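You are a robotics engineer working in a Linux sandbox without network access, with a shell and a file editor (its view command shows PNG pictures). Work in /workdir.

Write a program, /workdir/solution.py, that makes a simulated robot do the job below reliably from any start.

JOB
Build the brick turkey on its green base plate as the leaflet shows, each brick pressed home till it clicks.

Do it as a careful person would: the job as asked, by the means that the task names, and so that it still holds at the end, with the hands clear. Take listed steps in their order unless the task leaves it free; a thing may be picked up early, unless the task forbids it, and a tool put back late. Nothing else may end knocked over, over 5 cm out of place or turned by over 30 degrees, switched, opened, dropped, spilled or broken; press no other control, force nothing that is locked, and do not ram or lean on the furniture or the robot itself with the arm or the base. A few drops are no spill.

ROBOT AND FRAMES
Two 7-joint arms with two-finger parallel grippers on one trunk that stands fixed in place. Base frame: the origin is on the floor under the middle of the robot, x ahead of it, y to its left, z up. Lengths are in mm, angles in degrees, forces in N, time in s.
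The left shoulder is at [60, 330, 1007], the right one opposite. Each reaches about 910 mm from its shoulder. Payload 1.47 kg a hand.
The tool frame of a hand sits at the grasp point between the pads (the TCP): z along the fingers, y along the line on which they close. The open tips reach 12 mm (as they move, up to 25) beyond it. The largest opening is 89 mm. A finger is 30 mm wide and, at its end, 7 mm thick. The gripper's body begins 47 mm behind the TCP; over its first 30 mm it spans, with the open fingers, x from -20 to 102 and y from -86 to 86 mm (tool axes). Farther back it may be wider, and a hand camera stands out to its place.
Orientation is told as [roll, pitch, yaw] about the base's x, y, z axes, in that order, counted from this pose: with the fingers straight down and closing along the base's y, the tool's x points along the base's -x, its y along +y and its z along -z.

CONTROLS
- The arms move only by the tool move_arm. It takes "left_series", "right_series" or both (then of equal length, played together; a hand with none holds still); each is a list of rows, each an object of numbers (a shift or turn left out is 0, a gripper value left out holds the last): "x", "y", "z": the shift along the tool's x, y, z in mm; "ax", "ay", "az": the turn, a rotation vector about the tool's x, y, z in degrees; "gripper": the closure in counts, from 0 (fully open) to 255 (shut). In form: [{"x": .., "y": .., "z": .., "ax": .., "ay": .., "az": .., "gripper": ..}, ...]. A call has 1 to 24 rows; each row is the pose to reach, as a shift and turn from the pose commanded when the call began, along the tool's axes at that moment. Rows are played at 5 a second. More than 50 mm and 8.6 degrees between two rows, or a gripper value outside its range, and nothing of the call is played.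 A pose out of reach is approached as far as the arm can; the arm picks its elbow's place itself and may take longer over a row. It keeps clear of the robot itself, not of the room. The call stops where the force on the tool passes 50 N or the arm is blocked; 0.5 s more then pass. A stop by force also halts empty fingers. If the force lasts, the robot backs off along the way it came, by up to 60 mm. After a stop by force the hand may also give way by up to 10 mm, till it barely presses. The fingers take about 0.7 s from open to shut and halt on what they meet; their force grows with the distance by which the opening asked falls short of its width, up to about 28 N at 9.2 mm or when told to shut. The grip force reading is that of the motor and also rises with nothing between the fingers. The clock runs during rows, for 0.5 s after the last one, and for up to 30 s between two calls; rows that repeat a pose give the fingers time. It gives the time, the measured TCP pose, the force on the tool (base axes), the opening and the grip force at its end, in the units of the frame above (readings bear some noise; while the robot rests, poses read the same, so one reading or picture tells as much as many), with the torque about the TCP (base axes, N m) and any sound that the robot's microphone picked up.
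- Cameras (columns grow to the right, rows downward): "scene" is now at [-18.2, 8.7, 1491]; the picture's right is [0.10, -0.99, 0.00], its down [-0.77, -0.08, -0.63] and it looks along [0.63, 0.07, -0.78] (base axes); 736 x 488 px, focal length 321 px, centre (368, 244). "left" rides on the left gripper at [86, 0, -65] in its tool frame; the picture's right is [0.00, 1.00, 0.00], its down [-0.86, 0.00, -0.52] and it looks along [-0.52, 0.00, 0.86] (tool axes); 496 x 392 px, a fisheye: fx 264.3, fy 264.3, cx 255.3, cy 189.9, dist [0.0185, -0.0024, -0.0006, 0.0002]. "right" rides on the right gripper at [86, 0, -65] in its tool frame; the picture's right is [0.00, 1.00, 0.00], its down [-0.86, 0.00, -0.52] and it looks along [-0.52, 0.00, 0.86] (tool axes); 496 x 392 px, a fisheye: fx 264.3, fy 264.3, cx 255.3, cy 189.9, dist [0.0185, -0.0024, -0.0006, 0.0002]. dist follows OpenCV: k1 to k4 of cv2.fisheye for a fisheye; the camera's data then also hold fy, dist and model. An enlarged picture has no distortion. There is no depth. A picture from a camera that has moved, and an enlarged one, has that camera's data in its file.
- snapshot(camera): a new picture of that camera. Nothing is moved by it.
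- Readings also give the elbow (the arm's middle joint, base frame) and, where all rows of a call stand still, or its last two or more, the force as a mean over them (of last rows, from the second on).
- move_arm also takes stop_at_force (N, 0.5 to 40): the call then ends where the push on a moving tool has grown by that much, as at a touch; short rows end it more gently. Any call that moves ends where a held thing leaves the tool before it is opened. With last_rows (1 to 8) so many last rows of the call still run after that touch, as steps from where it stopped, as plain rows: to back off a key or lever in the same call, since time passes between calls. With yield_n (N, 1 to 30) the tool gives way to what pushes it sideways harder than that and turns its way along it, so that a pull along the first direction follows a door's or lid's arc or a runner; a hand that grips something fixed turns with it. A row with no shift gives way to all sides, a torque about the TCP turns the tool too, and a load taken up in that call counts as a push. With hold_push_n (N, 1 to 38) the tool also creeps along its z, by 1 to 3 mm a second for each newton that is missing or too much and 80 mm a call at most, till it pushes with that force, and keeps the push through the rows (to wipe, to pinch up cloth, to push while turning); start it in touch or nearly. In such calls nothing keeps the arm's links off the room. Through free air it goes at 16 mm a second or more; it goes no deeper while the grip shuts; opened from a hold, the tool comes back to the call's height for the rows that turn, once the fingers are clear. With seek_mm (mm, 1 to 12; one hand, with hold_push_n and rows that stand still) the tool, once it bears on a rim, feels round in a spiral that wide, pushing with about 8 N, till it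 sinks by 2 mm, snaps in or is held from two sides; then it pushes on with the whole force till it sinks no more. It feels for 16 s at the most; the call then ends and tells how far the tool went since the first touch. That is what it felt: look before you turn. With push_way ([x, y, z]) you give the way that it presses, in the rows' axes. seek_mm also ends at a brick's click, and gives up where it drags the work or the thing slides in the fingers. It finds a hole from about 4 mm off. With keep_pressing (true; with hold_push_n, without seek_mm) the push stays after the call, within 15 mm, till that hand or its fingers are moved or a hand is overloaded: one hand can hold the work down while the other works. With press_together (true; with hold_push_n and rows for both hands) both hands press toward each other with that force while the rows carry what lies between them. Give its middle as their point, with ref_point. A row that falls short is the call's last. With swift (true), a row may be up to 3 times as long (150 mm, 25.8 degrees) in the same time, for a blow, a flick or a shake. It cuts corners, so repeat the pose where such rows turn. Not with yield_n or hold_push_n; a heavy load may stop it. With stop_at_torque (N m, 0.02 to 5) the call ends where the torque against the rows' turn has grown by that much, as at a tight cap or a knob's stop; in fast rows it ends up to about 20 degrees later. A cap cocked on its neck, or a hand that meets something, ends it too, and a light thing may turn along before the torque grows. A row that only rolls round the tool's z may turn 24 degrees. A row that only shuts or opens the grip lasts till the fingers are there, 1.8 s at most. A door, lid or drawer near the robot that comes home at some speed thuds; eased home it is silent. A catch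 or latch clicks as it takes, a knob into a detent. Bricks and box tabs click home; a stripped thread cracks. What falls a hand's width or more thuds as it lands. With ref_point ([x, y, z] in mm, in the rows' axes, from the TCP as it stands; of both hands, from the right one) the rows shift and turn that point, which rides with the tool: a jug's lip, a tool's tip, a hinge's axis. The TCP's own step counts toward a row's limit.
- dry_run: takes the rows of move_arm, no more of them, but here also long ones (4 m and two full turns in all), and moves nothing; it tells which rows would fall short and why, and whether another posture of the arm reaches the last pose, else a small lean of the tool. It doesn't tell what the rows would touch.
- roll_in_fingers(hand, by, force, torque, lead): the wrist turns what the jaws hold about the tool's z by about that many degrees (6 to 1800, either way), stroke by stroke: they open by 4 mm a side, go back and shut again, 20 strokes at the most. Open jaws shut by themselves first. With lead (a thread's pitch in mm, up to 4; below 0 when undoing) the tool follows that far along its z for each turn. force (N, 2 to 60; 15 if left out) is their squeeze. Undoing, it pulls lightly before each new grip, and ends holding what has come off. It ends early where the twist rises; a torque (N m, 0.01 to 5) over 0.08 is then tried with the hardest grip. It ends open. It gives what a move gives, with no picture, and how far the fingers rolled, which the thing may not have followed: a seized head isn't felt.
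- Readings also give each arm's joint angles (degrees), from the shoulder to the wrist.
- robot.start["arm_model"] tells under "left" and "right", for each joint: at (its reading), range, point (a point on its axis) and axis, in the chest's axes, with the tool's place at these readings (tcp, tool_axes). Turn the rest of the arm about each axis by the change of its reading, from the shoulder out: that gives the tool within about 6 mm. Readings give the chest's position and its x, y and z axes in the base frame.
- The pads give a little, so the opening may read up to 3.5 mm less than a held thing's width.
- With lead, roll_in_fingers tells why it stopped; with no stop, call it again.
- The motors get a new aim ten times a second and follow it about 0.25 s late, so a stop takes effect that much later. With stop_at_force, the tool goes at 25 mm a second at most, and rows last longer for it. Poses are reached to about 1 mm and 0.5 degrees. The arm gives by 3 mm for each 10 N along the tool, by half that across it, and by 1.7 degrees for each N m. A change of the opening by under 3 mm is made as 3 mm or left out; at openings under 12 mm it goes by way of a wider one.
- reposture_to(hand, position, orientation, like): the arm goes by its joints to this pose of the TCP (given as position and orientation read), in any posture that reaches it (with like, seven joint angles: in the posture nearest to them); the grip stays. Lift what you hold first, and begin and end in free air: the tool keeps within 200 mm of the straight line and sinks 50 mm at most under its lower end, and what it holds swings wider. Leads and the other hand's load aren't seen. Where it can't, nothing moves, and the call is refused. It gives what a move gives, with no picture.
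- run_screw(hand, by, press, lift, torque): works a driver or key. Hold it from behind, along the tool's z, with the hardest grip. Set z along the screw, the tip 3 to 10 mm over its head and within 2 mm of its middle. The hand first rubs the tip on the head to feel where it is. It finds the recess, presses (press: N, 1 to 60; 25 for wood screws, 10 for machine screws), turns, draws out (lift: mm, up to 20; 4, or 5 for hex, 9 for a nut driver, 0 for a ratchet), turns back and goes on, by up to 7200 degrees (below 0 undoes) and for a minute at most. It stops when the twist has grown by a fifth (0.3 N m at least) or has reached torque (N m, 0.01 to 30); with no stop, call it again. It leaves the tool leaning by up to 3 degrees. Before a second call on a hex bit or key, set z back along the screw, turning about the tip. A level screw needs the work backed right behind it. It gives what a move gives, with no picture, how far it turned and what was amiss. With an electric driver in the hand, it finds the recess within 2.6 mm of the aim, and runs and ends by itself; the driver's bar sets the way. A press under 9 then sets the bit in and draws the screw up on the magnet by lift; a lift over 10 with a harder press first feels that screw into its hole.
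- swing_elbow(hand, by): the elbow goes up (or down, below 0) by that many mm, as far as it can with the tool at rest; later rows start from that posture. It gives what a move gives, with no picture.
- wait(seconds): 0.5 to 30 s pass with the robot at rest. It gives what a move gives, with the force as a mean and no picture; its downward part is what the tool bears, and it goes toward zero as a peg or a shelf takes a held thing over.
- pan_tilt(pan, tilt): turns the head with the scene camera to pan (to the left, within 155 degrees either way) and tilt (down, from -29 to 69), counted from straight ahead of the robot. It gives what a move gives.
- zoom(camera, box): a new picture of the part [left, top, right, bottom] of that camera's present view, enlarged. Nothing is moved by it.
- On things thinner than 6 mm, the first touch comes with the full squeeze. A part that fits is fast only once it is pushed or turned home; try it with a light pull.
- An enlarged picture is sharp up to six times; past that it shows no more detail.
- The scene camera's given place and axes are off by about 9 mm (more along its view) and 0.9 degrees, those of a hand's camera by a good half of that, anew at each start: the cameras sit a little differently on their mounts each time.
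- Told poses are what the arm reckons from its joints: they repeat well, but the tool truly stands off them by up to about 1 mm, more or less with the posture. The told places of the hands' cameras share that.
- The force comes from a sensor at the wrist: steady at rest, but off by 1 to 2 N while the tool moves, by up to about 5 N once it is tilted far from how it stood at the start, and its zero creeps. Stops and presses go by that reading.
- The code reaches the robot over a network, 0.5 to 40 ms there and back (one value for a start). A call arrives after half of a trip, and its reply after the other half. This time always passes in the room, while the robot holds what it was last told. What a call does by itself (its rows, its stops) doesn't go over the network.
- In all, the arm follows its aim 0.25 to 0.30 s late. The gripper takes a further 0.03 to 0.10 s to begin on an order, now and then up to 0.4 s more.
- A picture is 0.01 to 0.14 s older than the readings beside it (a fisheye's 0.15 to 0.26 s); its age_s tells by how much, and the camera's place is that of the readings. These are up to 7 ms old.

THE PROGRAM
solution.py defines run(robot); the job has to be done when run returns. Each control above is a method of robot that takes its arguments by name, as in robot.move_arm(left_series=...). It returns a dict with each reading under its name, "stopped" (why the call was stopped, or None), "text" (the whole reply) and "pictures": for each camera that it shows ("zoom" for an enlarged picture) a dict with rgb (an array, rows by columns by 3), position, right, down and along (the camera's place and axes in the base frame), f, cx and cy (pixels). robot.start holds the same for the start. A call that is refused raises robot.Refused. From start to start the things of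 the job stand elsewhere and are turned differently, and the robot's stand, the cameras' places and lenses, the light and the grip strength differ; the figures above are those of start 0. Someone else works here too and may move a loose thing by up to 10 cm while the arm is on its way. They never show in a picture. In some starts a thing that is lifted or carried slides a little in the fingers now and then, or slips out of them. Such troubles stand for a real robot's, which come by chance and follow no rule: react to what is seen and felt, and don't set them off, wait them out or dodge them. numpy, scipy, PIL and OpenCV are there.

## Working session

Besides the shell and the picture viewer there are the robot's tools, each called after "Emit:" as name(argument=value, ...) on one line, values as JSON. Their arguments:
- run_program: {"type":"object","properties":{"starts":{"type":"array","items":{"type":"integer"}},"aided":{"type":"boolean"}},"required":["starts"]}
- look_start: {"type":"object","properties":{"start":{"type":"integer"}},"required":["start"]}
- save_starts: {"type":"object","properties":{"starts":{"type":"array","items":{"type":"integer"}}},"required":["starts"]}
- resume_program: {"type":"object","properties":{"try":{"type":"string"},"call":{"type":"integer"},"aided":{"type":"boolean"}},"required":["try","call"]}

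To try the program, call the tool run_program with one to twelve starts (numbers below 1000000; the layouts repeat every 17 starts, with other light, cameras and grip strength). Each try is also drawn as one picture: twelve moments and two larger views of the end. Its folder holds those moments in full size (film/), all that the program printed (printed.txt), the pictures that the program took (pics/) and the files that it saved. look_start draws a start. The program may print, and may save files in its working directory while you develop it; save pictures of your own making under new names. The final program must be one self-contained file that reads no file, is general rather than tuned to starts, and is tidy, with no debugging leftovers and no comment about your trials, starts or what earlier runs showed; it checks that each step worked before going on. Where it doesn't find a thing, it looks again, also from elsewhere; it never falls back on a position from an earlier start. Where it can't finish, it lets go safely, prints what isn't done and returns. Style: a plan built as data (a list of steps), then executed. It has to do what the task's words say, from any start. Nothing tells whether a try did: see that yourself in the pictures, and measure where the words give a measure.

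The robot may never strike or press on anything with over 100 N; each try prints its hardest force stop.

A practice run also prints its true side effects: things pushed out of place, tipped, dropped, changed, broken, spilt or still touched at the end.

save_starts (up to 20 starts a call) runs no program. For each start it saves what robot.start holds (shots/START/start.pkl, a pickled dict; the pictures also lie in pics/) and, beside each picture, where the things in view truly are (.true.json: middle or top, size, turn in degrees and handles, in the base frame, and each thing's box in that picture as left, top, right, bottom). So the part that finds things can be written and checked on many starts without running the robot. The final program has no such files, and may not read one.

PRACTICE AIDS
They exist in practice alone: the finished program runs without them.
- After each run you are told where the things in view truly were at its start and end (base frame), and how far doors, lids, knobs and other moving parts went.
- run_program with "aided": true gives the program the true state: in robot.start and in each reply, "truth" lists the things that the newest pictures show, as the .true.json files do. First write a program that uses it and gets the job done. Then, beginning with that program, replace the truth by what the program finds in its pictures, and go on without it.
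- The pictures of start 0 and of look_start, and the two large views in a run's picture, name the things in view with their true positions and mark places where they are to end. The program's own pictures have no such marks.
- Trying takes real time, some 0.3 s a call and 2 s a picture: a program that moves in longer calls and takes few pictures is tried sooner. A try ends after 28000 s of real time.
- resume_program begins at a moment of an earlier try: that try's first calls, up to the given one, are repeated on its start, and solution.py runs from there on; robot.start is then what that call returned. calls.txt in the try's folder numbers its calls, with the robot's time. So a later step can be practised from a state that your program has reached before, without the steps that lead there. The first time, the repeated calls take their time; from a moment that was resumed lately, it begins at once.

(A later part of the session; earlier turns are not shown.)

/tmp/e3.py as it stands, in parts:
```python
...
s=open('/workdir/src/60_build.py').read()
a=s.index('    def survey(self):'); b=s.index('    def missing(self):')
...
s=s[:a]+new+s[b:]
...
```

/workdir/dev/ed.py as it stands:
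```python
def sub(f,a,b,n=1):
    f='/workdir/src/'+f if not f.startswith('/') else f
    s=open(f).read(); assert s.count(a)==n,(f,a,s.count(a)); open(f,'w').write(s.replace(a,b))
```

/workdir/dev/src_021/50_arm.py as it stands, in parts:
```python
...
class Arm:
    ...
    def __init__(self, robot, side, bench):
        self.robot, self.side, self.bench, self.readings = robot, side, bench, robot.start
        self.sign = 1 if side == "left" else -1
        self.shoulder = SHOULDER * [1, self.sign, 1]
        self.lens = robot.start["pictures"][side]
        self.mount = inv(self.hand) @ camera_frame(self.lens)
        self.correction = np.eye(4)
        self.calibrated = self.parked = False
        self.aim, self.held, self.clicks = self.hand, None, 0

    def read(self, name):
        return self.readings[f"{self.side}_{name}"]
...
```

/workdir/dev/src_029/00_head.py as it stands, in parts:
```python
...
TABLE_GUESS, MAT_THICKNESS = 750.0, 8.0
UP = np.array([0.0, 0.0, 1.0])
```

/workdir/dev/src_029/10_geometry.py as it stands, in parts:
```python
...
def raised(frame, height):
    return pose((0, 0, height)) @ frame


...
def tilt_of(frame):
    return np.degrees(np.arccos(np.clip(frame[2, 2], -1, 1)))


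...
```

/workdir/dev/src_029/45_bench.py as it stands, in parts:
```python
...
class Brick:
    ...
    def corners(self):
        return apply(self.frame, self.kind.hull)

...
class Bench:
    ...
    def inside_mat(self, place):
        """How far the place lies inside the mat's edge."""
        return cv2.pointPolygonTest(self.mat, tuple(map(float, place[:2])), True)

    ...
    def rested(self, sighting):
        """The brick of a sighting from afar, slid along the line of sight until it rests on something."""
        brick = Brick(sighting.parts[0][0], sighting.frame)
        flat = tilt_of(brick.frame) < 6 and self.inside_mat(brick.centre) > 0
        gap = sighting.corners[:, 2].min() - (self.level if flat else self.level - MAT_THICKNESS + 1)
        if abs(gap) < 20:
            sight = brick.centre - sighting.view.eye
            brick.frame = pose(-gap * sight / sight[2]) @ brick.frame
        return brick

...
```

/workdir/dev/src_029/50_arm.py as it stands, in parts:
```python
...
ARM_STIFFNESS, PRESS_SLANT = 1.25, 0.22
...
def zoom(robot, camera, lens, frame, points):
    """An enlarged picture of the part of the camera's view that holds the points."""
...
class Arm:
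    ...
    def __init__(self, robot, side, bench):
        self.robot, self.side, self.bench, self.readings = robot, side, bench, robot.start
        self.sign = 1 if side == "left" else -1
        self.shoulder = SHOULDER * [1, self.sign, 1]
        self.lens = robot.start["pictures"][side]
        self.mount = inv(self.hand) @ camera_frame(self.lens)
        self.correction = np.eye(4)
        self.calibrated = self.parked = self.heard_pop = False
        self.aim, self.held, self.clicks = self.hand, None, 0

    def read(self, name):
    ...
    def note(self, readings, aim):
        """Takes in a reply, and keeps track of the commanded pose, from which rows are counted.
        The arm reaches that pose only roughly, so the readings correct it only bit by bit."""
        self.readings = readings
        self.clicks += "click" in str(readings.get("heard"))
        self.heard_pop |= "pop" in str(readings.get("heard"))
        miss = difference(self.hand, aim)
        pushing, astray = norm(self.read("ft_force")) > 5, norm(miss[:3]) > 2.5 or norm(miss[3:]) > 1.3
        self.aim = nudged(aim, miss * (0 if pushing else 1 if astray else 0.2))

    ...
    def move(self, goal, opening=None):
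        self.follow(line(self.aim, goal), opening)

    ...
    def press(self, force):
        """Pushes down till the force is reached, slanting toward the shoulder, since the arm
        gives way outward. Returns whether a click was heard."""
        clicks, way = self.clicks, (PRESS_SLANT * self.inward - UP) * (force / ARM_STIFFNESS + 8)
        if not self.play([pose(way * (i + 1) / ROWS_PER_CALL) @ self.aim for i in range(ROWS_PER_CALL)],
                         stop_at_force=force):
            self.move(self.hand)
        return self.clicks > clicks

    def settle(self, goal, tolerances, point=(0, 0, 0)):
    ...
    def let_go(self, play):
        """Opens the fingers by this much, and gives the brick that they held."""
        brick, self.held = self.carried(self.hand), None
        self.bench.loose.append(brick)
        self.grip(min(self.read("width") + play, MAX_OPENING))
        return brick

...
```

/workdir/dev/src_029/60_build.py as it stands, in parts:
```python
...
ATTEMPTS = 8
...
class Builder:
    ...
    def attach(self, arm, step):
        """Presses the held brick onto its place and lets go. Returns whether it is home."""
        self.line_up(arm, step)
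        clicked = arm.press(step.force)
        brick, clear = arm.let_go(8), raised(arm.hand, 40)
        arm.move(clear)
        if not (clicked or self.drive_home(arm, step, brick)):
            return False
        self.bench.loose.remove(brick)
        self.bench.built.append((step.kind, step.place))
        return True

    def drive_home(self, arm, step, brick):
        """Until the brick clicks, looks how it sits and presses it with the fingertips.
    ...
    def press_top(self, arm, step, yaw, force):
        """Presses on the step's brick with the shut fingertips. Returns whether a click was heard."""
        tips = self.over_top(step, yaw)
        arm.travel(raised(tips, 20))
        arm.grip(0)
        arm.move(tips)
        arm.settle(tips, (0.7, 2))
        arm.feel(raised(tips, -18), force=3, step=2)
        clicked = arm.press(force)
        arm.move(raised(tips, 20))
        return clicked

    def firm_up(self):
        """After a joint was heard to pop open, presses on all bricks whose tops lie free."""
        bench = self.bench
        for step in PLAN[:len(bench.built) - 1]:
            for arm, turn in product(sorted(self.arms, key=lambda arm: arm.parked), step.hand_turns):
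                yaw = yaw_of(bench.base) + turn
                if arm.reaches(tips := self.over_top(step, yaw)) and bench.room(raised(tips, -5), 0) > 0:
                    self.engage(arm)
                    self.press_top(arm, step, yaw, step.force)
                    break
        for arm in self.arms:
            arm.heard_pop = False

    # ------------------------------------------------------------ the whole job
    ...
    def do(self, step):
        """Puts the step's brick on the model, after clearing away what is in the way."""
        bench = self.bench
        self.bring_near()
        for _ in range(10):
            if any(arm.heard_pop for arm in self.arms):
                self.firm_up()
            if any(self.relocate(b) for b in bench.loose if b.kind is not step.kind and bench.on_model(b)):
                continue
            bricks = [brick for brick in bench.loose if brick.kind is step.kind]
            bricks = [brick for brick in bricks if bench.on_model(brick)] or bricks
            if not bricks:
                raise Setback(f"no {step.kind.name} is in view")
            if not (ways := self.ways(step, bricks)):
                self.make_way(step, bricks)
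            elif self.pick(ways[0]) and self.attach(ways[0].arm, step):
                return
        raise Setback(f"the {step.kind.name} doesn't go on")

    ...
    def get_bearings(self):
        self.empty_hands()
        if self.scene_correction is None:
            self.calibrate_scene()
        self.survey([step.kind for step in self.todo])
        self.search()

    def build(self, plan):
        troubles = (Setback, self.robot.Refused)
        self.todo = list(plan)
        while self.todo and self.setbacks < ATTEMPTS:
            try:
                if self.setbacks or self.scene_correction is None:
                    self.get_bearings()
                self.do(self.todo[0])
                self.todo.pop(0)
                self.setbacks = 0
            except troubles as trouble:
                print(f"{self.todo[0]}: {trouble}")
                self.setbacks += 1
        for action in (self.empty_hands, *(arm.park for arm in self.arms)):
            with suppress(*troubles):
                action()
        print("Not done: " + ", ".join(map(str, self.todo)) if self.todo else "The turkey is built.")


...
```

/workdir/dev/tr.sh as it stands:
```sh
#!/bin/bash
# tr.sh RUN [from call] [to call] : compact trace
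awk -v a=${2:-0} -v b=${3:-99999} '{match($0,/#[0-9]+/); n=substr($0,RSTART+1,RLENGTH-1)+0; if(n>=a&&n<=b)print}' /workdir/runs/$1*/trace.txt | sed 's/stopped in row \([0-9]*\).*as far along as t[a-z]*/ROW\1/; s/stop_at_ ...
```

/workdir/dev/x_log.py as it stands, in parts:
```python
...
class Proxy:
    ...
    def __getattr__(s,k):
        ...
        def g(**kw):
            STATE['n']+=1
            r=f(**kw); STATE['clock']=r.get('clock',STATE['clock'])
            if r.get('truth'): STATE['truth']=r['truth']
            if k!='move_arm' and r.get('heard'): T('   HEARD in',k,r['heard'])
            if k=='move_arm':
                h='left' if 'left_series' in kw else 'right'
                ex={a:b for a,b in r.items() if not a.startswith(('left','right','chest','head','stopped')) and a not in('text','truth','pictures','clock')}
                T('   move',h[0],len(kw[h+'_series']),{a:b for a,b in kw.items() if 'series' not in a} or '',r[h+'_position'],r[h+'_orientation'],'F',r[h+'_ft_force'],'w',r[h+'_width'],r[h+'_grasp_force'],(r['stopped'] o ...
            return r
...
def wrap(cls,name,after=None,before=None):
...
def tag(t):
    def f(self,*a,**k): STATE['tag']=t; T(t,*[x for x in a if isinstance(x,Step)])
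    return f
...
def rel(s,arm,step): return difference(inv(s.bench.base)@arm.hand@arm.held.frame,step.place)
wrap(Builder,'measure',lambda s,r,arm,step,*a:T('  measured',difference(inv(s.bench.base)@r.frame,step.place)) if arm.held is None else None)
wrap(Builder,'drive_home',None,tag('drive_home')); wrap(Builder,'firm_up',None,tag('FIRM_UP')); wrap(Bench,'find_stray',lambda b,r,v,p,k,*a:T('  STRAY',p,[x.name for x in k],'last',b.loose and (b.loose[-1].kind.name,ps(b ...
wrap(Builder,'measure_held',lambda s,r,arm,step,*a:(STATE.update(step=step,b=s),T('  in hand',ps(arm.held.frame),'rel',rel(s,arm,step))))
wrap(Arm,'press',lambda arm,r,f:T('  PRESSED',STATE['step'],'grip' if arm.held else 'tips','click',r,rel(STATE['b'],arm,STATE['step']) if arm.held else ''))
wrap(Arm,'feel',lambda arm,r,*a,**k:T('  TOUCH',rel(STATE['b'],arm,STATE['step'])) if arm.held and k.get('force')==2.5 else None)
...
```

View /workdir/runs/029_start62/film.png

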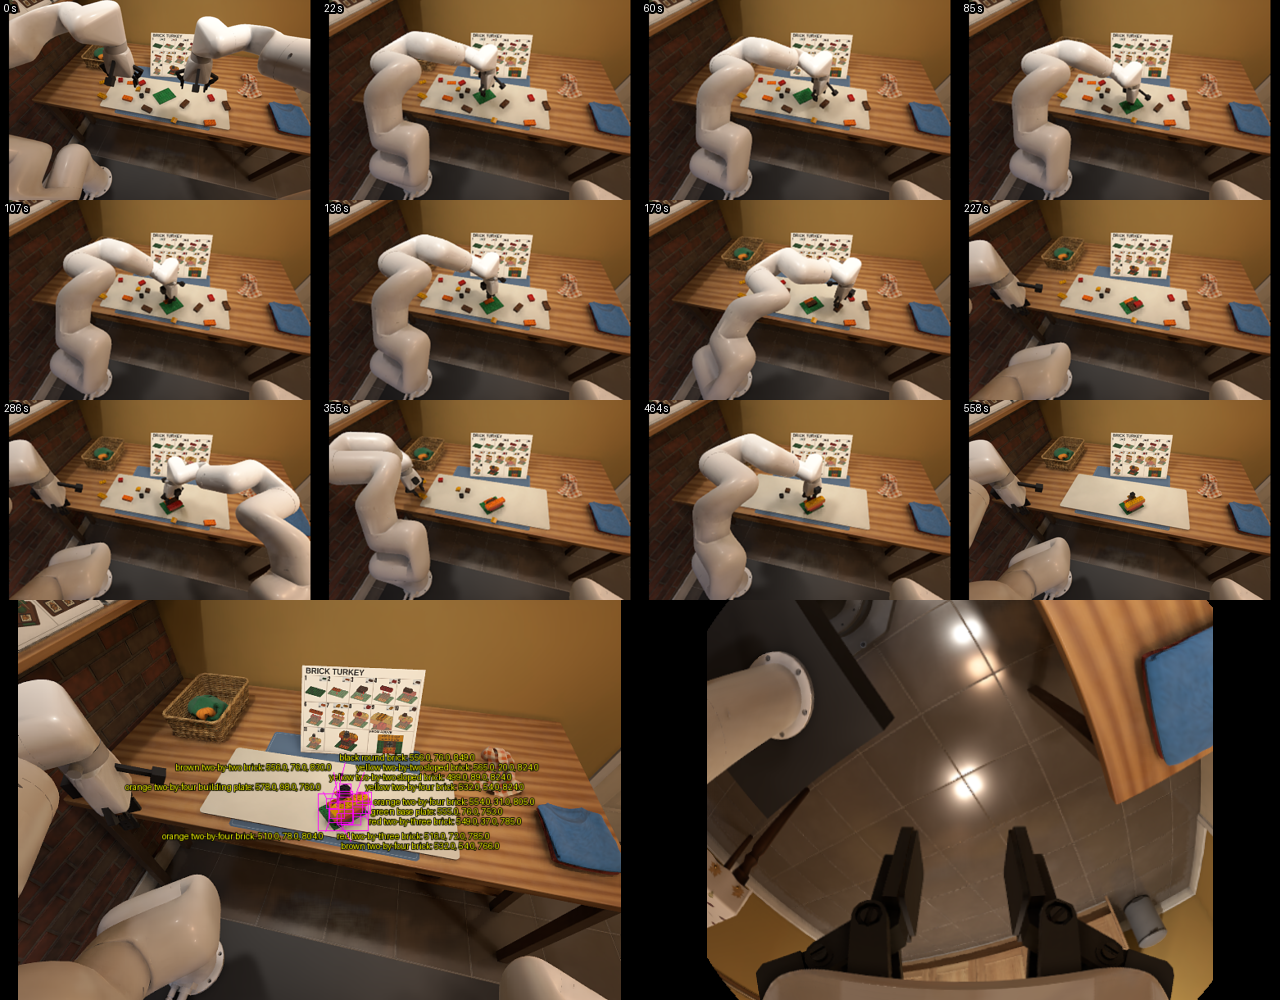

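```bash
cd /workdir && sed -i "s/a not in('text','truth','pictures','clock')/a not in('text','truth','pictures','clock','stops so far')/" dev/x_log.py && sed -i "s/, 'stops so far': '[^']*'//; s/ {'stops so far': '[^']*'}//" runs/029*/trace.txt && grep "passed its limit" runs/029*/trace.txt | sed 's/  */ /g; s/(the readings.*one//' | cut -c1-220; W=170 dev/tr.sh 029_start62 66 104 | grep -v " spot"
```

```text
runs/029_start66/trace.txt:[166 #107] move l 20 {'stop_at_force': 28.0} [631.3, 36.2, 789.5] [0.1, 0.5, 176.8] F [-0.5, 0.6, 1.1] w 0.0 22.0 stopped in row 14 (left hand): the force on the tool passed its limit at 50 N  
runs/029_start66/trace.txt:[434 #275] move r 20 {'stop_at_force': 28.0} [630.0, 7.6, 822.0] [0.4, 0.2, -93.6] F [-0.2, -0.1, 1.2] w 0.0 22.5 stopped in row 15 (right hand): the force on the tool passed its limit at 50 N 
runs/029_start68/trace.txt:[130 #81] move l 20 {'stop_at_force': 28.0} [617.9, 29.7, 789.5] [-0.3, 0.4, 119.3] F [0.0, -0.1, 0.5] w 0.0 22.6 stopped in row 14 (left hand): the force on the tool passed its limit at 50 N  
runs/029_start71/trace.txt:[115 #74] move l 20 {'stop_at_force': 28.0} [621.9, -51.9, 789.6] [-0.7, -0.1, 46.9] F [-0.5, 0.8, 2.0] w 0.0 23.0 stopped in row 15 (left hand): the force on the tool passed its limit at 50 N 
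[104 #66] move l 2 {'stop': 5.0} [579.9, 99.2, 786.3] [-0.1, -0.1, 132.4] F [0.2, 0.0, 0.1] w 31.6 26.6 
[105 #67] move l 2 [579.8, 99.0, 786.7] [-0.1, -0.1, 132.4] F [0.0, 0.0, 0.0] w 31.6 27.0 
[106 #68] move l 2 [579.7, 99.5, 787.1] [-0.1, -0.1, 132.4] F [0.1, 0.0, 0.1] w 31.6 26.6 
[106 #68] settled [ 0.05 -0.06 6.34 -0.18 -0.02 0.28]
[107 #69] move l 7 {'stop': 2.5} [580.1, 99.2, 784.0] [-0.1, -0.1, 132.4] F [-0.3, 0.0, 0.2] w 31.6 26.8 stopped in row 4 ( 
[107 #69] TOUCH [-0.44 -0.15 3.24 -0.18 -0.02 0.28]
[111 #70] move l 20 {'stop': 28.0} [580.3, 99.0, 783.5] [-0.1, 0.3, 132.4] F [-0.1, 0.3, 1.2] w 31.6 26.7 stopped in row 14 
[111 #70] PRESSED step 2 (orange 2x4 plate) grip click False [-0.9 -0.17 2.75 -0.18 0.38 0.28]
[112 #71] move l 1 [580.1, 99.0, 783.4] [-0.1, 0.3, 132.4] F [0.0, 0.0, 0.2] w 40.0 0.0 
[113 #72] move l 1 [580.0, 98.9, 823.0] [-0.1, 0.4, 132.4] F [0.1, 0.0, 0.2] w 40.0 0.1 
[113 #72] drive_home step 2 (orange 2x4 plate)
[114 #74] measured [-0.2 0.03 3.39 0.87 0.52 -0.03]
[115 #75] move l 1 [581.5, 98.8, 817.5] [0.4, 0.1, 132.4] F [0.4, 0.0, 0.0] w 40.0 0.0 
[116 #76] move l 1 [581.3, 98.8, 817.3] [0.4, 0.1, 132.4] F [0.1, 0.0, 0.2] w 0.0 22.1 
[117 #77] move l 1 [581.1, 98.0, 797.8] [0.0, -0.2, 132.4] F [0.0, 0.1, 0.2] w 0.0 22.0 
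[118 #78] move l 10 {'stop': 3} [581.5, 98.5, 792.3] [0.0, -0.3, 132.4] F [0.1, 0.1, 0.6] w 0.0 21.4 stopped in row 6 ( 
[122 #79] move l 20 {'stop': 28.0} [581.4, 98.3, 789.6] [-0.2, 0.2, 132.5] F [-0.3, 0.4, 2.0] w 0.0 21.5 stopped in row 16 
[122 #79] PRESSED step 2 (orange 2x4 plate) tips click False 
[123 #80] move l 1 [580.4, 98.6, 816.9] [0.2, 0.0, 132.5] F [0.1, -0.2, 0.2] w 0.0 21.6 {'heard': 'click'}
[124 #81] move l 1 [579.0, 99.3, 823.1] [-0.2, 0.2, 132.5] F [0.2, 0.0, 0.1] w 40.0 0.1 
[125 #83] measured [-0.12 0.07 0.44 0.77 0.1 -0. ]
[126 #84] move l 1 [581.4, 99.3, 817.1] [0.1, 0.0, 132.2] F [0.0, -0.1, 0.1] w 40.0 0.0 
[129 #85] move l 1 [581.4, 99.0, 817.1] [0.1, 0.0, 132.2] F [0.1, -0.2, 0.2] w 0.0 22.5 
[129 #86] move l 1 [581.6, 97.0, 797.2] [0.1, 0.0, 132.2] F [0.1, -0.1, 0.1] w 0.0 22.4 
[130 #87] move l 2 [581.0, 97.9, 797.0] [0.1, 0.0, 132.2] F [0.0, -0.1, 0.0] w 0.0 22.5 
[132 #88] move l 9 {'stop': 3} [581.3, 97.9, 789.6] [0.1, 0.0, 132.2] F [0.2, -0.2, 0.6] w 0.0 22.0 stopped in row 6 ( 
[135 #89] move l 20 {'stop': 32.199999999999996} [581.4, 97.8, 789.4] [0.0, 0.3, 132.3] F [-0.6, 0.4, 2.1] w 0.0 21.4 stopped in row 14 
[135 #89] PRESSED step 2 (orange 2x4 plate) tips click False 
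[136 #90] move l 1 [581.9, 97.9, 815.3] [0.2, 0.0, 132.3] F [0.2, 0.0, -0.4] w 0.0 22.1 
[137 #91] move l 1 [581.1, 99.0, 823.1] [0.1, 0.1, 132.3] F [0.1, -0.1, 0.1] w 40.0 0.1 
[138 #93] measured [-0.08 0.02 0.17 0.09 0.05 0. ]
[139 #94] move l 1 [581.6, 97.6, 817.4] [0.1, 0.1, 132.3] F [0.0, -0.1, 0.1] w 40.0 0.1 
[140 #95] move l 1 [581.6, 97.6, 816.4] [0.1, 0.1, 132.3] F [0.0, 0.0, 0.1] w 0.0 21.4 
[141 #96] move l 1 [582.4, 97.2, 797.7] [0.1, 0.1, 132.3] F [0.3, 0.0, 0.3] w 0.0 21.9 
[142 #97] move l 2 [582.2, 97.3, 796.9] [0.1, 0.1, 132.3] F [0.0, -0.1, 0.4] w 0.0 22.1 
[144 #98] move l 9 {'stop': 3} [582.3, 97.6, 789.4] [0.1, 0.0, 132.3] F [-0.1, 0.0, 0.5] w 0.0 21.5 stopped in row 6 ( 
[147 #99] move l 20 {'stop': 32.199999999999996} [582.3, 97.3, 789.4] [-0.2, 0.3, 132.3] F [-0.4, 0.7, 3.2] w 0.0 21.4 stopped in row 14 
[147 #99] PRESSED step 2 (orange 2x4 plate) tips click False 
[148 #100] move l 1 [581.9, 98.2, 817.0] [-0.2, -0.1, 132.5] F [-0.5, 0.0, 0.3] w 0.0 21.7 
[149 #101] move l 1 [580.3, 99.4, 822.3] [0.1, 0.3, 132.5] F [0.1, 0.0, 0.4] w 40.0 0.0 
[150 #103] measured [-0.2 -0.01 0.3 0.18 -0.04 -0. ]
[151 #104] move l 1 [580.4, 99.0, 822.5] [0.1, 0.3, 132.5] F [0.2, 0.0, 0.3] w 40.0 0.0 
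[151 #104] home True [12.5, 29.0, 12.8, 103.4, -8.0, 48.2, -18.4]
[151 #104] do step 3 (brown 2x4 brick)
[151 #104] pick
[151 #104] way left brown 2x4 brick [490.6 219.3 748.5] yaw 71.8 tilt [ 0. -0.8] cost 93 opening 75.4
```

```bash
cd /workdir && W=170 dev/tr.sh 029_start65 284 300 | grep -v " spot"; echo;  W=170 dev/tr.sh 029_start66 96 108 | grep -v " spot"
```

```text
[423 #284] move l 1 [562.2, 73.6, 878.0] [0.1, -0.3, 171.8] F [0.1, -0.1, -0.1] w 31.7 27.7 
[426 #285] move l 10 {'stop': 5.0} [561.5, 73.7, 831.0] [0.1, -0.3, 171.8] F [0.1, -0.1, -0.2] w 31.7 28.0 
[427 #286] move l 2 [559.3, 74.5, 832.2] [0.1, -0.3, 171.8] F [0.0, -0.1, -0.2] w 31.7 27.9 
[427 #286] settled [ 0.21 -0.05 6.58 0.08 0.11 -0.01]
[428 #287] move l 7 {'stop': 2.5} [559.9, 74.3, 829.2] [0.1, -0.3, 171.8] F [0.1, 0.0, 0.2] w 31.7 28.4 stopped in row 4 ( 
[428 #287] TOUCH [ 0.1 -0.67 3.58 0.08 0.11 -0.01]
[429 #288] move l 2 [559.5, 74.5, 831.6] [0.1, -0.3, 171.8] F [0.1, 0.1, -0.1] w 31.7 27.9 
[429 #288] settled [ 0.24 -0.25 5.98 0.08 0.11 -0.01]
[430 #289] move l 7 {'stop': 2.5} [559.8, 74.2, 829.2] [0.1, -0.3, 171.8] F [-0.1, 0.1, 0.2] w 31.7 27.8 stopped in row 4 ( 
[430 #289] TOUCH [-0.02 -0.59 3.58 0.08 0.11 -0.01]
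[431 #290] move l 2 [559.2, 74.1, 831.6] [0.1, -0.3, 171.8] F [0.0, 0.0, -0.2] w 31.7 27.9 
[431 #290] settled [-0.2 -0.01 5.98 0.08 0.11 -0.01]
[433 #291] move l 7 {'stop': 2.5} [559.3, 74.2, 829.3] [0.1, -0.3, 171.8] F [0.1, 0.0, 0.2] w 31.7 28.2 stopped in row 4 ( 
[433 #291] TOUCH [-0.09 -0.09 3.68 0.08 0.11 -0.01]
[436 #292] move l 20 {'stop': 28.0} [558.8, 74.3, 823.9] [0.2, -0.2, 171.8] F [0.0, 0.2, 0.8] w 31.7 27.8 stopped in row 12 {'heard': 'click'}
[436 #292] PRESSED step 8 (red 2x2 brick) grip click True [-0.12 0.36 -1.73 -0.02 0.21 -0.01]
[437 #293] move l 1 [558.4, 74.4, 823.8] [0.2, -0.2, 171.8] F [0.0, 0.1, -0.3] w 39.6 0.1 {'heard': 'pop'}
[438 #294] move l 1 [556.8, 74.9, 863.4] [0.2, -0.2, 171.8] F [0.0, 0.0, -0.5] w 39.6 0.1 
[438 #294] home True [22.5, 23.2, 5.2, 104.1, -2.3, 52.9, 20.4]
[438 #294] do step 9 (yellow 2x3 plate)
[438 #294] FIRM_UP
[441 #295] move l 14 [521.8, 79.9, 888.0] [-0.2, -0.2, 81.8] F [0.0, 0.0, -0.3] w 39.6 0.1 
[442 #296] move l 1 [521.9, 79.8, 888.1] [-0.2, -0.2, 81.8] F [0.1, 0.0, -0.2] w 0.0 22.8 
[443 #297] move l 1 [521.6, 79.1, 867.8] [-0.2, -0.2, 81.9] F [0.0, 0.0, -0.1] w 0.0 23.0 
[445 #298] move l 9 {'stop': 3} [521.3, 79.6, 860.0] [-0.2, -0.2, 81.8] F [-0.1, 0.0, 0.2] w 0.0 22.2 stopped in row 7 ( {'heard': 'click'}
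[448 #299] move l 20 {'stop': 28.0} [521.4, 79.6, 860.0] [-0.2, 0.1, 81.2] F [0.1, 0.0, -0.1] w 0.0 22.5 stopped in row 13 
[448 #299] PRESSED step 8 (red 2x2 brick) tips click False 
[449 #300] move l 1 [521.3, 79.9, 887.4] [0.2, -0.1, 81.4] F [0.1, 0.2, -0.2] w 0.0 22.9 

[148 #96] move l 7 {'stop': 2.5} [631.5, 39.1, 784.3] [0.1, 0.3, 176.8] F [0.0, -0.2, 0.2] w 31.6 27.8 stopped in row 4 ( 
[148 #96] TOUCH [ 0.11 -0.17 3.85 -0.01 0.11 -0.05]
[152 #97] move l 20 {'stop': 28.0} [632.0, 39.5, 783.9] [0.6, 0.5, 176.7] F [-0.5, 0.2, 0.9] w 31.6 27.6 stopped in row 16 
[152 #97] PRESSED step 2 (orange 2x4 plate) grip click False [-0.46 -0.38 3.46 0.49 0.31 -0.16]
[153 #98] move l 1 [631.7, 40.1, 782.8] [0.6, 0.5, 176.7] F [0.0, 0.1, -0.3] w 39.6 0.0 
[155 #99] move l 1 [630.9, 40.5, 821.3] [0.6, 0.5, 176.7] F [0.0, 0.2, -0.5] w 39.6 0.1 
[155 #99] drive_home step 2 (orange 2x4 plate)
[156 #101] measured [-0.38 -0. 3.37 0.33 0.45 -0.01]
[158 #102] move l 1 [631.7, 35.8, 818.1] [-0.1, -0.2, 176.8] F [-0.2, 0.4, 0.2] w 39.6 0.1 
[159 #103] move l 1 [631.7, 36.0, 817.9] [-0.1, -0.2, 176.8] F [-0.2, 0.0, 0.0] w 0.0 22.4 
[160 #104] move l 1 [630.5, 36.9, 796.7] [-0.1, -0.3, 176.8] F [-0.3, 0.2, -0.4] w 0.0 22.6 
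[161 #105] move l 2 [631.0, 36.4, 797.3] [-0.1, -0.2, 176.8] F [-0.4, 0.0, -0.3] w 0.0 22.9 
[163 #106] move l 9 {'stop': 3} [631.4, 36.3, 792.6] [-0.1, -0.2, 176.8] F [-0.4, 0.1, 0.7] w 0.0 23.1 stopped in row 5 ( 
[166 #107] move l 20 {'stop': 28.0} [631.3, 36.2, 789.5] [0.1, 0.5, 176.8] F [-0.5, 0.6, 1.1] w 0.0 22.0 stopped in row 14 (left hand): the force on the tool passed its l
[166 #107] PRESSED step 2 (orange 2x4 plate) tips click True 
[167 #108] move l 1 [631.2, 35.9, 815.9] [0.2, 0.5, 176.7] F [-0.3, 0.2, -0.6] w 0.0 22.6 
[167 #108] home True [23.6, 42.5, 5.0, 81.4, -4.1, 55.8, 26.3]
[167 #108] do step 3 (brown 2x4 brick)
[167 #108] pick
[167 #108] way left brown 2x4 brick [618.2 170.2 748.5] yaw 150.6 tilt [ 0. -0.] cost 93 opening 75.4
```

```bash
cd /workdir && W=190 dev/tr.sh 029_start66 166 196 | grep -v " loose" | grep -v "move l 17\|survey\|empty"; W=190 dev/tr.sh 029_start66 178 178 | grep loose; cat dev/show.py
```

```text
[259 #166] move l 1 [628.1, -28.1, 817.4] [-0.7, -0.2, 87.8] F [-0.2, 0.1, -0.3] w 71.6 0.1 
[259 #166] home True [19.1, 51.0, 21.3, 69.1, -19.1, 62.7, -50.5]
[259 #166] do step 4 (red 2x3 brick)
[259 #166] pick
[259 #166] way left red 2x3 brick [752.4 268.5 748.6] yaw 76.7 tilt [-0. -0.6] cost 171 opening 43.4
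[263 #167] move l 12 [752.0, 272.6, 826.0] [-0.6, -0.2, 76.7] F [-0.4, -0.1, -0.3] w 43.5 0.1 
[264 #169] spot red 2x3 brick 1 ('0.92 0.99', [-0.2, 0.5, -0.6, 0.4, 0.5, -0.1], '[752.1 269. 748. ] yaw 76.6 tilt [ 0.4 -0.1]')
[265 #170] move l 1 [752.5, 273.9, 805.3] [0.0, 0.1, 76.7] F [-0.8, 0.0, -1.0] w 43.5 0.0 
[266 #171] move l 5 {'stop': 5} [752.7, 273.0, 795.1] [0.0, 0.1, 76.7] F [-0.3, 0.0, 0.3] w 43.5 0.4 stopped in row 4 (
[266 #171] SETBACK in pick the fingers met something beside the red 2x3 brick
[268 #172] move l 1 [752.0, 273.3, 829.0] [0.0, 0.1, 76.7] F [-0.2, 0.3, -0.5] w 43.5 0.1 
[273 #175] spot green base plate 4 ('0.84 0.87', [-2.2, 0.2, 1.2, 0.0, -0.0, -0.1], '[627.7 4.6 749.4] yaw 176.8 tilt [ 0.1 -0. ]')
[273 #178] base [627.7 4.6 749.4] yaw 176.8 tilt [ 0.1 -0. ] level 748.350012404489 hints [] doubt []
[273 #178] do step 4 (red 2x3 brick)
[273 #178] pick
[273 #178] way left red 2x3 brick [752.4 268.5 748.6] yaw 76.7 tilt [ 0.1 -0.6] cost 328 opening 43.4
[286 #179] move l 19 [753.0, 273.3, 825.5] [-0.4, -0.2, 76.7] F [-0.4, 0.1, -0.4] w 43.5 0.1 
[288 #181] spot red 2x3 brick 1 ('0.92 0.99', [-0.4, 0.8, -0.7, 0.3, 0.5, -0.1], '[751.9 269.3 747.9] yaw 76.5 tilt [ 0.4 -0.1]')
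[289 #182] move l 1 [752.7, 273.8, 805.4] [0.1, 0.0, 76.7] F [-0.3, -0.4, -0.6] w 43.5 0.1 
[290 #183] move l 5 {'stop': 5} [753.6, 274.1, 795.3] [-0.1, 0.0, 76.7] F [-0.3, -0.2, 0.8] w 43.5 0.2 stopped in row 4 (
[290 #183] SETBACK in pick the fingers met something beside the red 2x3 brick
[292 #184] move l 1 [752.6, 274.2, 828.4] [0.0, 0.0, 76.7] F [-0.4, 0.2, -0.1] w 43.5 0.0 
[296 #187] spot green base plate 4 ('0.85 0.88', [0.0, 0.0, -0.0, 0.0, 0.0, 0.0], '[627.7 4.6 749.3] yaw 176.8 tilt [ 0.1 -0. ]')
[296 #190] base [627.7 4.6 749.3] yaw 176.8 tilt [ 0.1 -0. ] level 748.350012404489 hints [] doubt []
[296 #190] do step 4 (red 2x3 brick)
[296 #190] pick
[296 #190] way left red 2x3 brick [752.4 268.6 748.6] yaw 76.7 tilt [ 0. -0.6] cost 403 opening 43.4
[310 #191] move l 19 [753.5, 273.4, 825.9] [-0.8, -0.2, 76.7] F [-0.2, -0.1, -0.1] w 43.5 0.1 
[311 #193] spot red 2x3 brick 1 ('0.92 0.99', [-0.4, 0.5, -0.7, 0.3, 0.5, -0.2], '[752. 269.1 747.9] yaw 76.6 tilt [ 0.4 -0.1]')
[312 #194] move l 1 [753.0, 274.4, 805.4] [-0.1, -0.3, 76.7] F [-0.4, -0.1, -0.5] w 43.5 0.2 
[314 #195] move l 5 {'stop': 5} [753.1, 273.9, 780.8] [-0.1, -0.3, 76.7] F [0.1, -0.1, -0.1] w 43.5 0.1 
[315 #196] move l 1 [753.1, 273.9, 781.0] [-0.1, -0.3, 76.7] F [0.0, -0.2, -0.1] w 31.6 27.6 
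[315 #196] held [ -5.5 0. -32.6] yaw -0.2 tilt [0.1 0.3] [-5.9, 60.8, 20.2, 57.2, -19.8, 64.8, -90.3]
[315 #196] attach step 4 (red 2x3 brick)
[273 #178] loose orange 2x4 brick [ 576.8 -180.2 748.6] yaw 95.9 tilt [ 0.1 -0.7]
[273 #178] loose brown 2x4 brick [ 657.4 -266.8 748.7] yaw 5.2 tilt [-0.2 -0.6]
[273 #178] loose yellow 2x4 brick [644. 411.1 748.6] yaw 158.7 tilt [ 0.5 -0.4]
[273 #178] loose orange 2x4 brick [808.6 335.2 748.5] yaw 40.7 tilt [ 0.1 -0.2]
[273 #178] loose red 2x3 brick [752.4 268.5 748.6] yaw 76.7 tilt [ 0.1 -0.6]
[273 #178] loose red 2x3 brick [ 662.8 -198.6 748.7] yaw 88.3 tilt [ 0.1 -1. ]
[273 #178] loose yellow sloped brick [801.7 283.5 757.1] yaw 155.0 tilt [38. 81.8]
[273 #178] loose yellow 2x3 plate [794.9 429.2 748.4] yaw 146.2 tilt [-0.1 -0.1]
[273 #178] loose yellow sloped brick [568.1 468.3 748.8] yaw -109.4 tilt [-0.9 -1. ]
[273 #178] loose brown 2x2 brick [740.9 205. 748.6] yaw 89.7 tilt [ 0. -0.7]
[273 #178] loose red 2x2 brick [764.5 484.8 746.5] yaw 5.4 tilt [-18.6 -2.3]
[273 #178] loose black round brick [672.7 225.9 748.6] yaw -1.3 tilt [ 0.1 -0.7]
from lib import *
L=logs(sys.argv[1]); ims=[]
for n in sys.argv[2:]:
    raw=n.endswith('r'); l=[l for l in L if l['n']==int(n.rstrip('r'))][0]; v=view_of(l); items=[]
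    if not raw:
        bl=blinds_of(l)
        if l['held']:
            k=KN[l['held'][0]]; f=l['hand']@l['held'][1]; items.append((Outline(v,[(k,I4)],f,bl),f)); bl=bl+[(k,f)]
        items.append((Outline(v,built(l['nbuilt']),l['base'],bl),l['base']))
    im=draw(v,items)
    if not raw:
        for s,f in blinds_of(l): wire(im,v,s,f)
    cv2.putText(im,f"{n} {l['tag']}",(8,30),0,1,(255,255,255),2); ims.append(im)
mont(ims,'/workdir/pics/a.png',cols=min(len(ims),int(os.environ.get('C',3))),size=int(os.environ.get('S',640)))
```

```bash
cd /workdir && grep -E "way |set_down|relocate|SETBACK|do step|sloped" runs/029_start66/trace.txt | sed 's/  */ /g' | cut -c1-150 | head -70
```

```text
[46 #39] loose yellow sloped brick [568.1 468.3 748.8] yaw -109.3 tilt [-1. -0.9]
[46 #39] loose yellow sloped brick [560.1 73.1 748.7] yaw -158.8 tilt [-0.5 1.2]
[46 #39] do step 2 (orange 2x4 plate)
[46 #39] relocate
[46 #39] way left brown 2x4 brick [587.4 7.9 748.7] yaw 150.4 tilt [-0.1 -0.6] cost 212 opening 75.4
[71 #46] set_down
[77 #50] relocate
[77 #50] way left brown 2x4 brick [699.4 -45.8 748.6] yaw 73.6 tilt [-0.2 -0.9] cost 179 opening 75.4
[88 #56] set_down
[95 #60] relocate
[95 #60] way left yellow sloped brick [560.1 73.1 748.7] yaw -158.8 tilt [-0.5 1.2] cost 65 opening 43.4
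[100 #63] spot yellow sloped brick 1 ('0.95 0.97', [1.0, -0.3, -0.6, 0.2, -0.6, -0.0], '[561.1 72.8 748.1] yaw -158.9 tilt [-0.3 0.6]')
[105 #67] set_down
[125 #78] way left orange 2x4 plate [606.5 299.2 748.6] yaw 164.4 tilt [ 0.3 -0.3] cost 103 opening 43.4
[167 #108] do step 3 (brown 2x4 brick)
[167 #108] way left brown 2x4 brick [618.2 170.2 748.5] yaw 150.6 tilt [ 0. -0.] cost 93 opening 75.4
[202 #132] do step 3 (brown 2x4 brick)
[202 #132] way left brown 2x4 brick [714.7 362.1 748.2] yaw -166.4 tilt [-0.1 0.1] cost 34 opening 75.4
[213 #139] SETBACK in attach stopped in row 12 (left hand): the held thing left the tool; the commanded pose is now the measured one
[221 #148] loose yellow sloped brick [800.9 283.8 757.1] yaw 155.4 tilt [37.4 81.8]
[221 #148] loose yellow sloped brick [568.1 468.4 748.8] yaw -109.5 tilt [-0.8 -0.9]
[221 #148] do step 3 (brown 2x4 brick)
[221 #148] way left brown 2x4 brick [690.5 127.3 749.3] yaw -176.3 tilt [ 2. -0.6] cost 240 opening 75.4
[259 #166] do step 4 (red 2x3 brick)
[259 #166] way left red 2x3 brick [752.4 268.5 748.6] yaw 76.7 tilt [-0. -0.6] cost 171 opening 43.4
[266 #171] SETBACK in pick the fingers met something beside the red 2x3 brick
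[273 #178] loose yellow sloped brick [801.7 283.5 757.1] yaw 155.0 tilt [38. 81.8]
[273 #178] loose yellow sloped brick [568.1 468.3 748.8] yaw -109.4 tilt [-0.9 -1. ]
[273 #178] do step 4 (red 2x3 brick)
[273 #178] way left red 2x3 brick [752.4 268.5 748.6] yaw 76.7 tilt [ 0.1 -0.6] cost 328 opening 43.4
[290 #183] SETBACK in pick the fingers met something beside the red 2x3 brick
[296 #190] loose yellow sloped brick [803. 283.5 757.2] yaw 154.6 tilt [38.9 81.5]
[296 #190] loose yellow sloped brick [568.2 468.3 748.8] yaw -109.4 tilt [-0.9 -0.9]
[296 #190] do step 4 (red 2x3 brick)
[296 #190] way left red 2x3 brick [752.4 268.6 748.6] yaw 76.7 tilt [ 0. -0.6] cost 403 opening 43.4
[337 #212] do step 4 (red 2x3 brick)
[337 #212] way right red 2x3 brick [ 662.7 -198.6 748.7] yaw -91.7 tilt [ 0.1 -1. ] cost 332 opening 43.4
[392 #246] do step 5 (brown 2x4 brick)
[392 #246] way right brown 2x4 brick [ 657.3 -266.8 748.7] yaw -174.9 tilt [-0.2 -0.6] cost 154 opening 75.4
[435 #276] do step 6 (orange 2x4 brick)
[435 #276] way right orange 2x4 brick [ 576.8 -180.3 748.5] yaw -84.1 tilt [ 0. -0.7] cost 136 opening 43.4
[461 #294] do step 6 (orange 2x4 brick)
[461 #294] relocate step 6 (orange 2x4 brick)
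[461 #294] way left orange 2x4 brick [808.6 335.2 748.5] yaw 40.8 tilt [ 0.2 -0.2] cost 365 opening 75.4
[482 #307] set_down
[489 #311] way left orange 2x4 brick [690.3 314.9 748.5] yaw -139.3 tilt [0. 0.] cost 102 opening 43.4
[516 #328] do step 7 (yellow 2x4 brick)
[516 #328] way left yellow 2x4 brick [644. 411.1 748.6] yaw 158.7 tilt [ 0.4 -0.3] cost 116 opening 43.4
[544 #347] do step 7 (yellow sloped brick)
[544 #347] relocate step 7 (yellow sloped brick)
[544 #347] way left yellow sloped brick [803. 283.5 757.2] yaw 154.6 tilt [38.9 81.5] cost 615 opening 43.4
[549 #350] spot yellow sloped brick 1 ('0.90 0.92', [-8.4, -1.8, 6.7, 0.1, 0.4, 0.1], '[794.6 281.7 763.9] yaw 154.7 tilt [38.9 81.9]')
[553 #353] set_down
[569 #365] loose yellow sloped brick [568.1 468.3 748.9] yaw -109.4 tilt [-1. -0.9]
[569 #365] loose yellow sloped brick [655.6 319.2 748.5] yaw 154.8 tilt [ 0.5 -0.3]
[569 #365] relocate step 7 (yellow sloped brick)
[569 #365] way left yellow sloped brick [568.1 468.3 748.9] yaw -109.4 tilt [-1. -0.9] cost 224 opening 43.4
[579 #368] spot yellow sloped brick 1 ('0.93 0.97', [-1.0, -0.6, -0.9, -0.5, 0.7, -0.1], '[567.2 467.7 747.9] yaw -109.5 tilt [-1.5 -0.3]')
[583 #371] set_down
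[592 #375] way right yellow sloped brick [617.9 122.1 748.1] yaw -109.4 tilt [0. 0.1] cost 649 opening 43.4
[606 #381] spot yellow sloped brick 1 ('0.95 0.97', [-0.5, 1.5, 0.2, -0.3, -0.0, -0.1], '[617.4 123.6 748.3] yaw -109.5 tilt [-0.3 0.1]')
[610 #384] attach step 7 (yellow sloped brick)
[612 #387] spot yellow sloped brick 1 ('0.85 0.83', [0.7, 0.0, 0.8, -0.4, 0.0, 0.3], '[616.2 122.4 840. ] yaw -109.2 tilt [-0.5 0. ]')
[617 #390] spot yellow sloped brick 1 ('0.91 0.94', [0.2, 1.0, -0.1, 0.6, 0.5, 0.6], '[677.9 -28.2 847.6] yaw -3.2 tilt [0.4 0.5]')
[629 #397] PRESSED step 7 (yellow sloped brick) grip click True [-0.04 -0.13 -0.6 -0.17 0.15 0.01]
[632 #399] do step 7 (yellow sloped brick)
[632 #399] way left yellow sloped brick [655.6 319.2 748.5] yaw 154.8 tilt [ 0.5 -0.3] cost 331 opening 43.4
[642 #404] spot yellow sloped brick 1 ('0.93 0.95', [-0.1, -0.2, 0.2, -0.1, 0.7, -0.5], '[655.5 319. 748.7] yaw 154.3 tilt [0.4 0.5]')
[646 #408] attach step 7 (yellow sloped brick)
[651 #411] spot yellow sloped brick 1 ('0.92 0.93', [0.5, -0.2, 0.1, -0.1, -1.1, -0.6], '[575.8 -22.8 849.4] yaw 175.7 tilt [-0.1 -0.8]')
```

```bash
cd /workdir && ls pics | head -50; ls runs | head -30; ls runs/029_start62/film
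```

```text
a.png
b.png
002_start1
003_start0
004_start0
005_start0
006_start0
007_start0
008_start5
009_start5
010_start5
011_start1
011_start14
011_start15
011_start9
012_start0
012_start2
013_start5
014_start5
015_start0
015_start5
015_start7
016_start5
017_start5
018_start5
019_start10
019_start5
019_start6
019_start7
020_start10
020_start11
020_start15
00_0s.png
01_22s.png
02_60s.png
03_85s.png
04_107s.png
05_136s.png
06_179s.png
07_227s.png
08_286s.png
09_355s.png
10_464s.png
11_558s.png
```

```bash
cd /workdir && ls runs/002_start1/pics runs/003_start0/pics | head -60; grep -h zoom runs/002_start1/calls.txt runs/003_start0/calls.txt | head
```

```text
runs/002_start1/pics:
000_left.json
000_left.png
000_right.json
000_right.png
000_scene.json
000_scene.png

runs/003_start0/pics:
000_left.json
000_left.png
000_right.json
000_right.png
000_scene.json
000_scene.png
002_scene.json
002_scene.png
003_zoom.json
003_zoom.png
004_zoom.json
004_zoom.png
3 2.1 s zoom
4 2.1 s zoomgrep: runs/002_start1/calls.txt: No such file or directory
```

```bash
cd /workdir && python3 -c "
import cv2,glob
for f in sorted(glob.glob('runs/00[3-7]*/pics/*zoom.png')): print(f,cv2.imread(f).shape)
" | head -30
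```

```text
runs/003_start0/pics/003_zoom.png (488, 736, 3)
runs/003_start0/pics/004_zoom.png (496, 496, 3)
runs/005_start0/pics/003_zoom.png (496, 496, 3)
runs/005_start0/pics/004_zoom.png (496, 496, 3)
runs/005_start0/pics/005_zoom.png (496, 496, 3)
runs/005_start0/pics/006_zoom.png (496, 496, 3)
runs/005_start0/pics/007_zoom.png (496, 496, 3)
runs/005_start0/pics/008_zoom.png (496, 496, 3)
runs/005_start0/pics/009_zoom.png (496, 496, 3)
runs/005_start0/pics/013_zoom.png (496, 496, 3)
runs/005_start0/pics/014_zoom.png (496, 496, 3)
runs/005_start0/pics/015_zoom.png (496, 496, 3)
runs/005_start0/pics/016_zoom.png (496, 496, 3)
runs/005_start0/pics/017_zoom.png (496, 496, 3)
runs/005_start0/pics/018_zoom.png (496, 496, 3)
runs/005_start0/pics/019_zoom.png (496, 496, 3)
runs/005_start0/pics/020_zoom.png (496, 496, 3)
runs/005_start0/pics/021_zoom.png (496, 496, 3)
runs/005_start0/pics/022_zoom.png (496, 496, 3)
runs/006_start0/pics/003_zoom.png (496, 496, 3)
runs/006_start0/pics/004_zoom.png (496, 496, 3)
runs/006_start0/pics/005_zoom.png (496, 496, 3)
runs/006_start0/pics/006_zoom.png (496, 496, 3)
runs/007_start0/pics/036_zoom.png (496, 496, 3)
runs/007_start0/pics/043_zoom.png (496, 496, 3)
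runs/007_start0/pics/047_zoom.png (496, 496, 3)
runs/007_start0/pics/054_zoom.png (496, 496, 3)
```

View /workdir/runs/003_start0/pics/003_zoom.png

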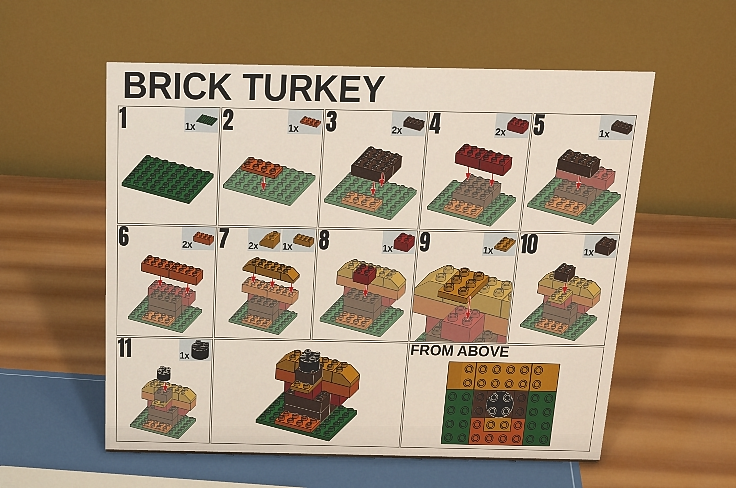

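```bash
cd /workdir/dev && cat > /tmp/e1.py <<'E'
from ed import sub
A,B='50_arm.py','60_build.py'
sub(A,"""        self.calibrated = self.parked = self.heard_pop = False
        self.aim, self.held, self.clicks = self.hand, None, 0
""","""        self.calibrated = self.parked = False
        self.aim, self.held = self.hand, None
        self.heard = set()
""")
sub(A,"""        self.clicks += "click" in str(readings.get("heard"))
        self.heard_pop |= "pop" in str(readings.get("heard"))
""","""        self.heard |= {sound for sound in ("click", "pop") if sound in str(readings.get("heard"))}
""")
sub(A,"""        gives way outward. Returns whether a click was heard.\"\"\"
        clicks, way = self.clicks, (PRESS_SLANT * self.inward - UP) * (force / ARM_STIFFNESS + 8)
""","""        gives way outward. The click that it listens for may come only as the hand lets up.\"\"\"
        self.heard.discard("click")
        way = (PRESS_SLANT * self.inward - UP) * (force / ARM_STIFFNESS + 8)
""")
sub(A,"""            self.move(self.hand)
        return self.clicks > clicks
""","""            self.move(self.hand)
""")
sub(B,"""        clicked = arm.press(step.force)
        brick, clear = arm.let_go(8), raised(arm.hand, 40)
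        arm.move(clear)
        if not (clicked or self.drive_home(arm, step, brick)):
""","""        arm.press(step.force)
        brick = arm.let_go(8)
        arm.move(raised(arm.hand, 40))
        if not ("click" in arm.heard or self.drive_home(arm, step, brick)):
""")
sub(B,"""        clicked = arm.press(force)
        arm.move(raised(tips, 20))
        return clicked
""","""        arm.press(force)
        arm.move(raised(tips, 20))
        return "click" in arm.heard
""")
sub(B,"""        \"\"\"After a joint was heard to pop open, presses on all bricks whose tops lie free.\"\"\"
        bench = self.bench
""","""        \"\"\"If a joint was heard to pop open, presses on all bricks whose tops lie free.\"\"\"
        bench = self.bench
        if not any("pop" in arm.heard for arm in self.arms):
            return
""")
sub(B,"""            arm.heard_pop = False
""","""            arm.heard.clear()
""")
sub(B,"""            if any(arm.heard_pop for arm in self.arms):
                self.firm_up()
""","""            self.firm_up()
""")
sub(B,"""        while self.todo and self.setbacks < ATTEMPTS:
            try:
                if self.setbacks or self.scene_correction is None:
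                    self.get_bearings()
                self.do(self.todo[0])
                self.todo.pop(0)
                self.setbacks = 0
            except troubles as trouble:
                print(f"{self.todo[0]}: {trouble}")
""","""        while self.todo and self.setbacks < ATTEMPTS:
            step = self.todo[0]
            try:
                if self.setbacks or self.scene_correction is None:
                    self.get_bearings()
                self.do(step)
                self.todo.remove(step)
                self.setbacks = 0
                self.firm_up()
            except troubles as trouble:
                print(f"{step}: {trouble}")
""")
sub('45_bench.py',"""        flat = tilt_of(brick.frame) < 6 and self.inside_mat(brick.centre) > 0
        gap = sighting.corners[:, 2].min() - (self.level if flat else self.level - MAT_THICKNESS + 1)
""","""        on_mat = self.inside_mat(brick.centre) > (0 if tilt_of(brick.frame) < 6 else brick.kind.radius)
        gap = brick.bottom - (self.level if on_mat else self.level - MAT_THICKNESS + 1)
""")
L='/workdir/dev/x_log.py'
sub(L,"'click',r,rel(","'click','click' in arm.heard,rel(")
sub(L,"wrap(Builder,'firm_up',None,tag('FIRM_UP'))","wrap(Builder,'firm_up',None,lambda s:any('pop' in a.heard for a in s.arms) and tag('FIRM_UP')(s))")
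E
PYTHONPATH=. python3 /tmp/e1.py && cd .. && cat src/*.py | awk 'length>120' ; grep -n "LEAN_RANGE" src/*; cd dev; timeout 300 python3 mock.py 3 7:3
```

```text
            hands = (arm.from_polar((r, azimuth, bench.level + 200, twist, 0, 0, 0)) for r in np.arange(radius, 300, -10))
        cost = norm(places - brick.centre[:2], axis=1) + 8 * (40 - gaps).clip(0) + 3 * (arm.radius(places) - 620).clip(0)
3 The turkey is built.
     15 {'survey': 3} clock 372 cpu 9
7:3 The turkey is built.
     15 {'survey': 5, 'set_down': 3, 'tipped': 2} clock 433 cpu 11
```

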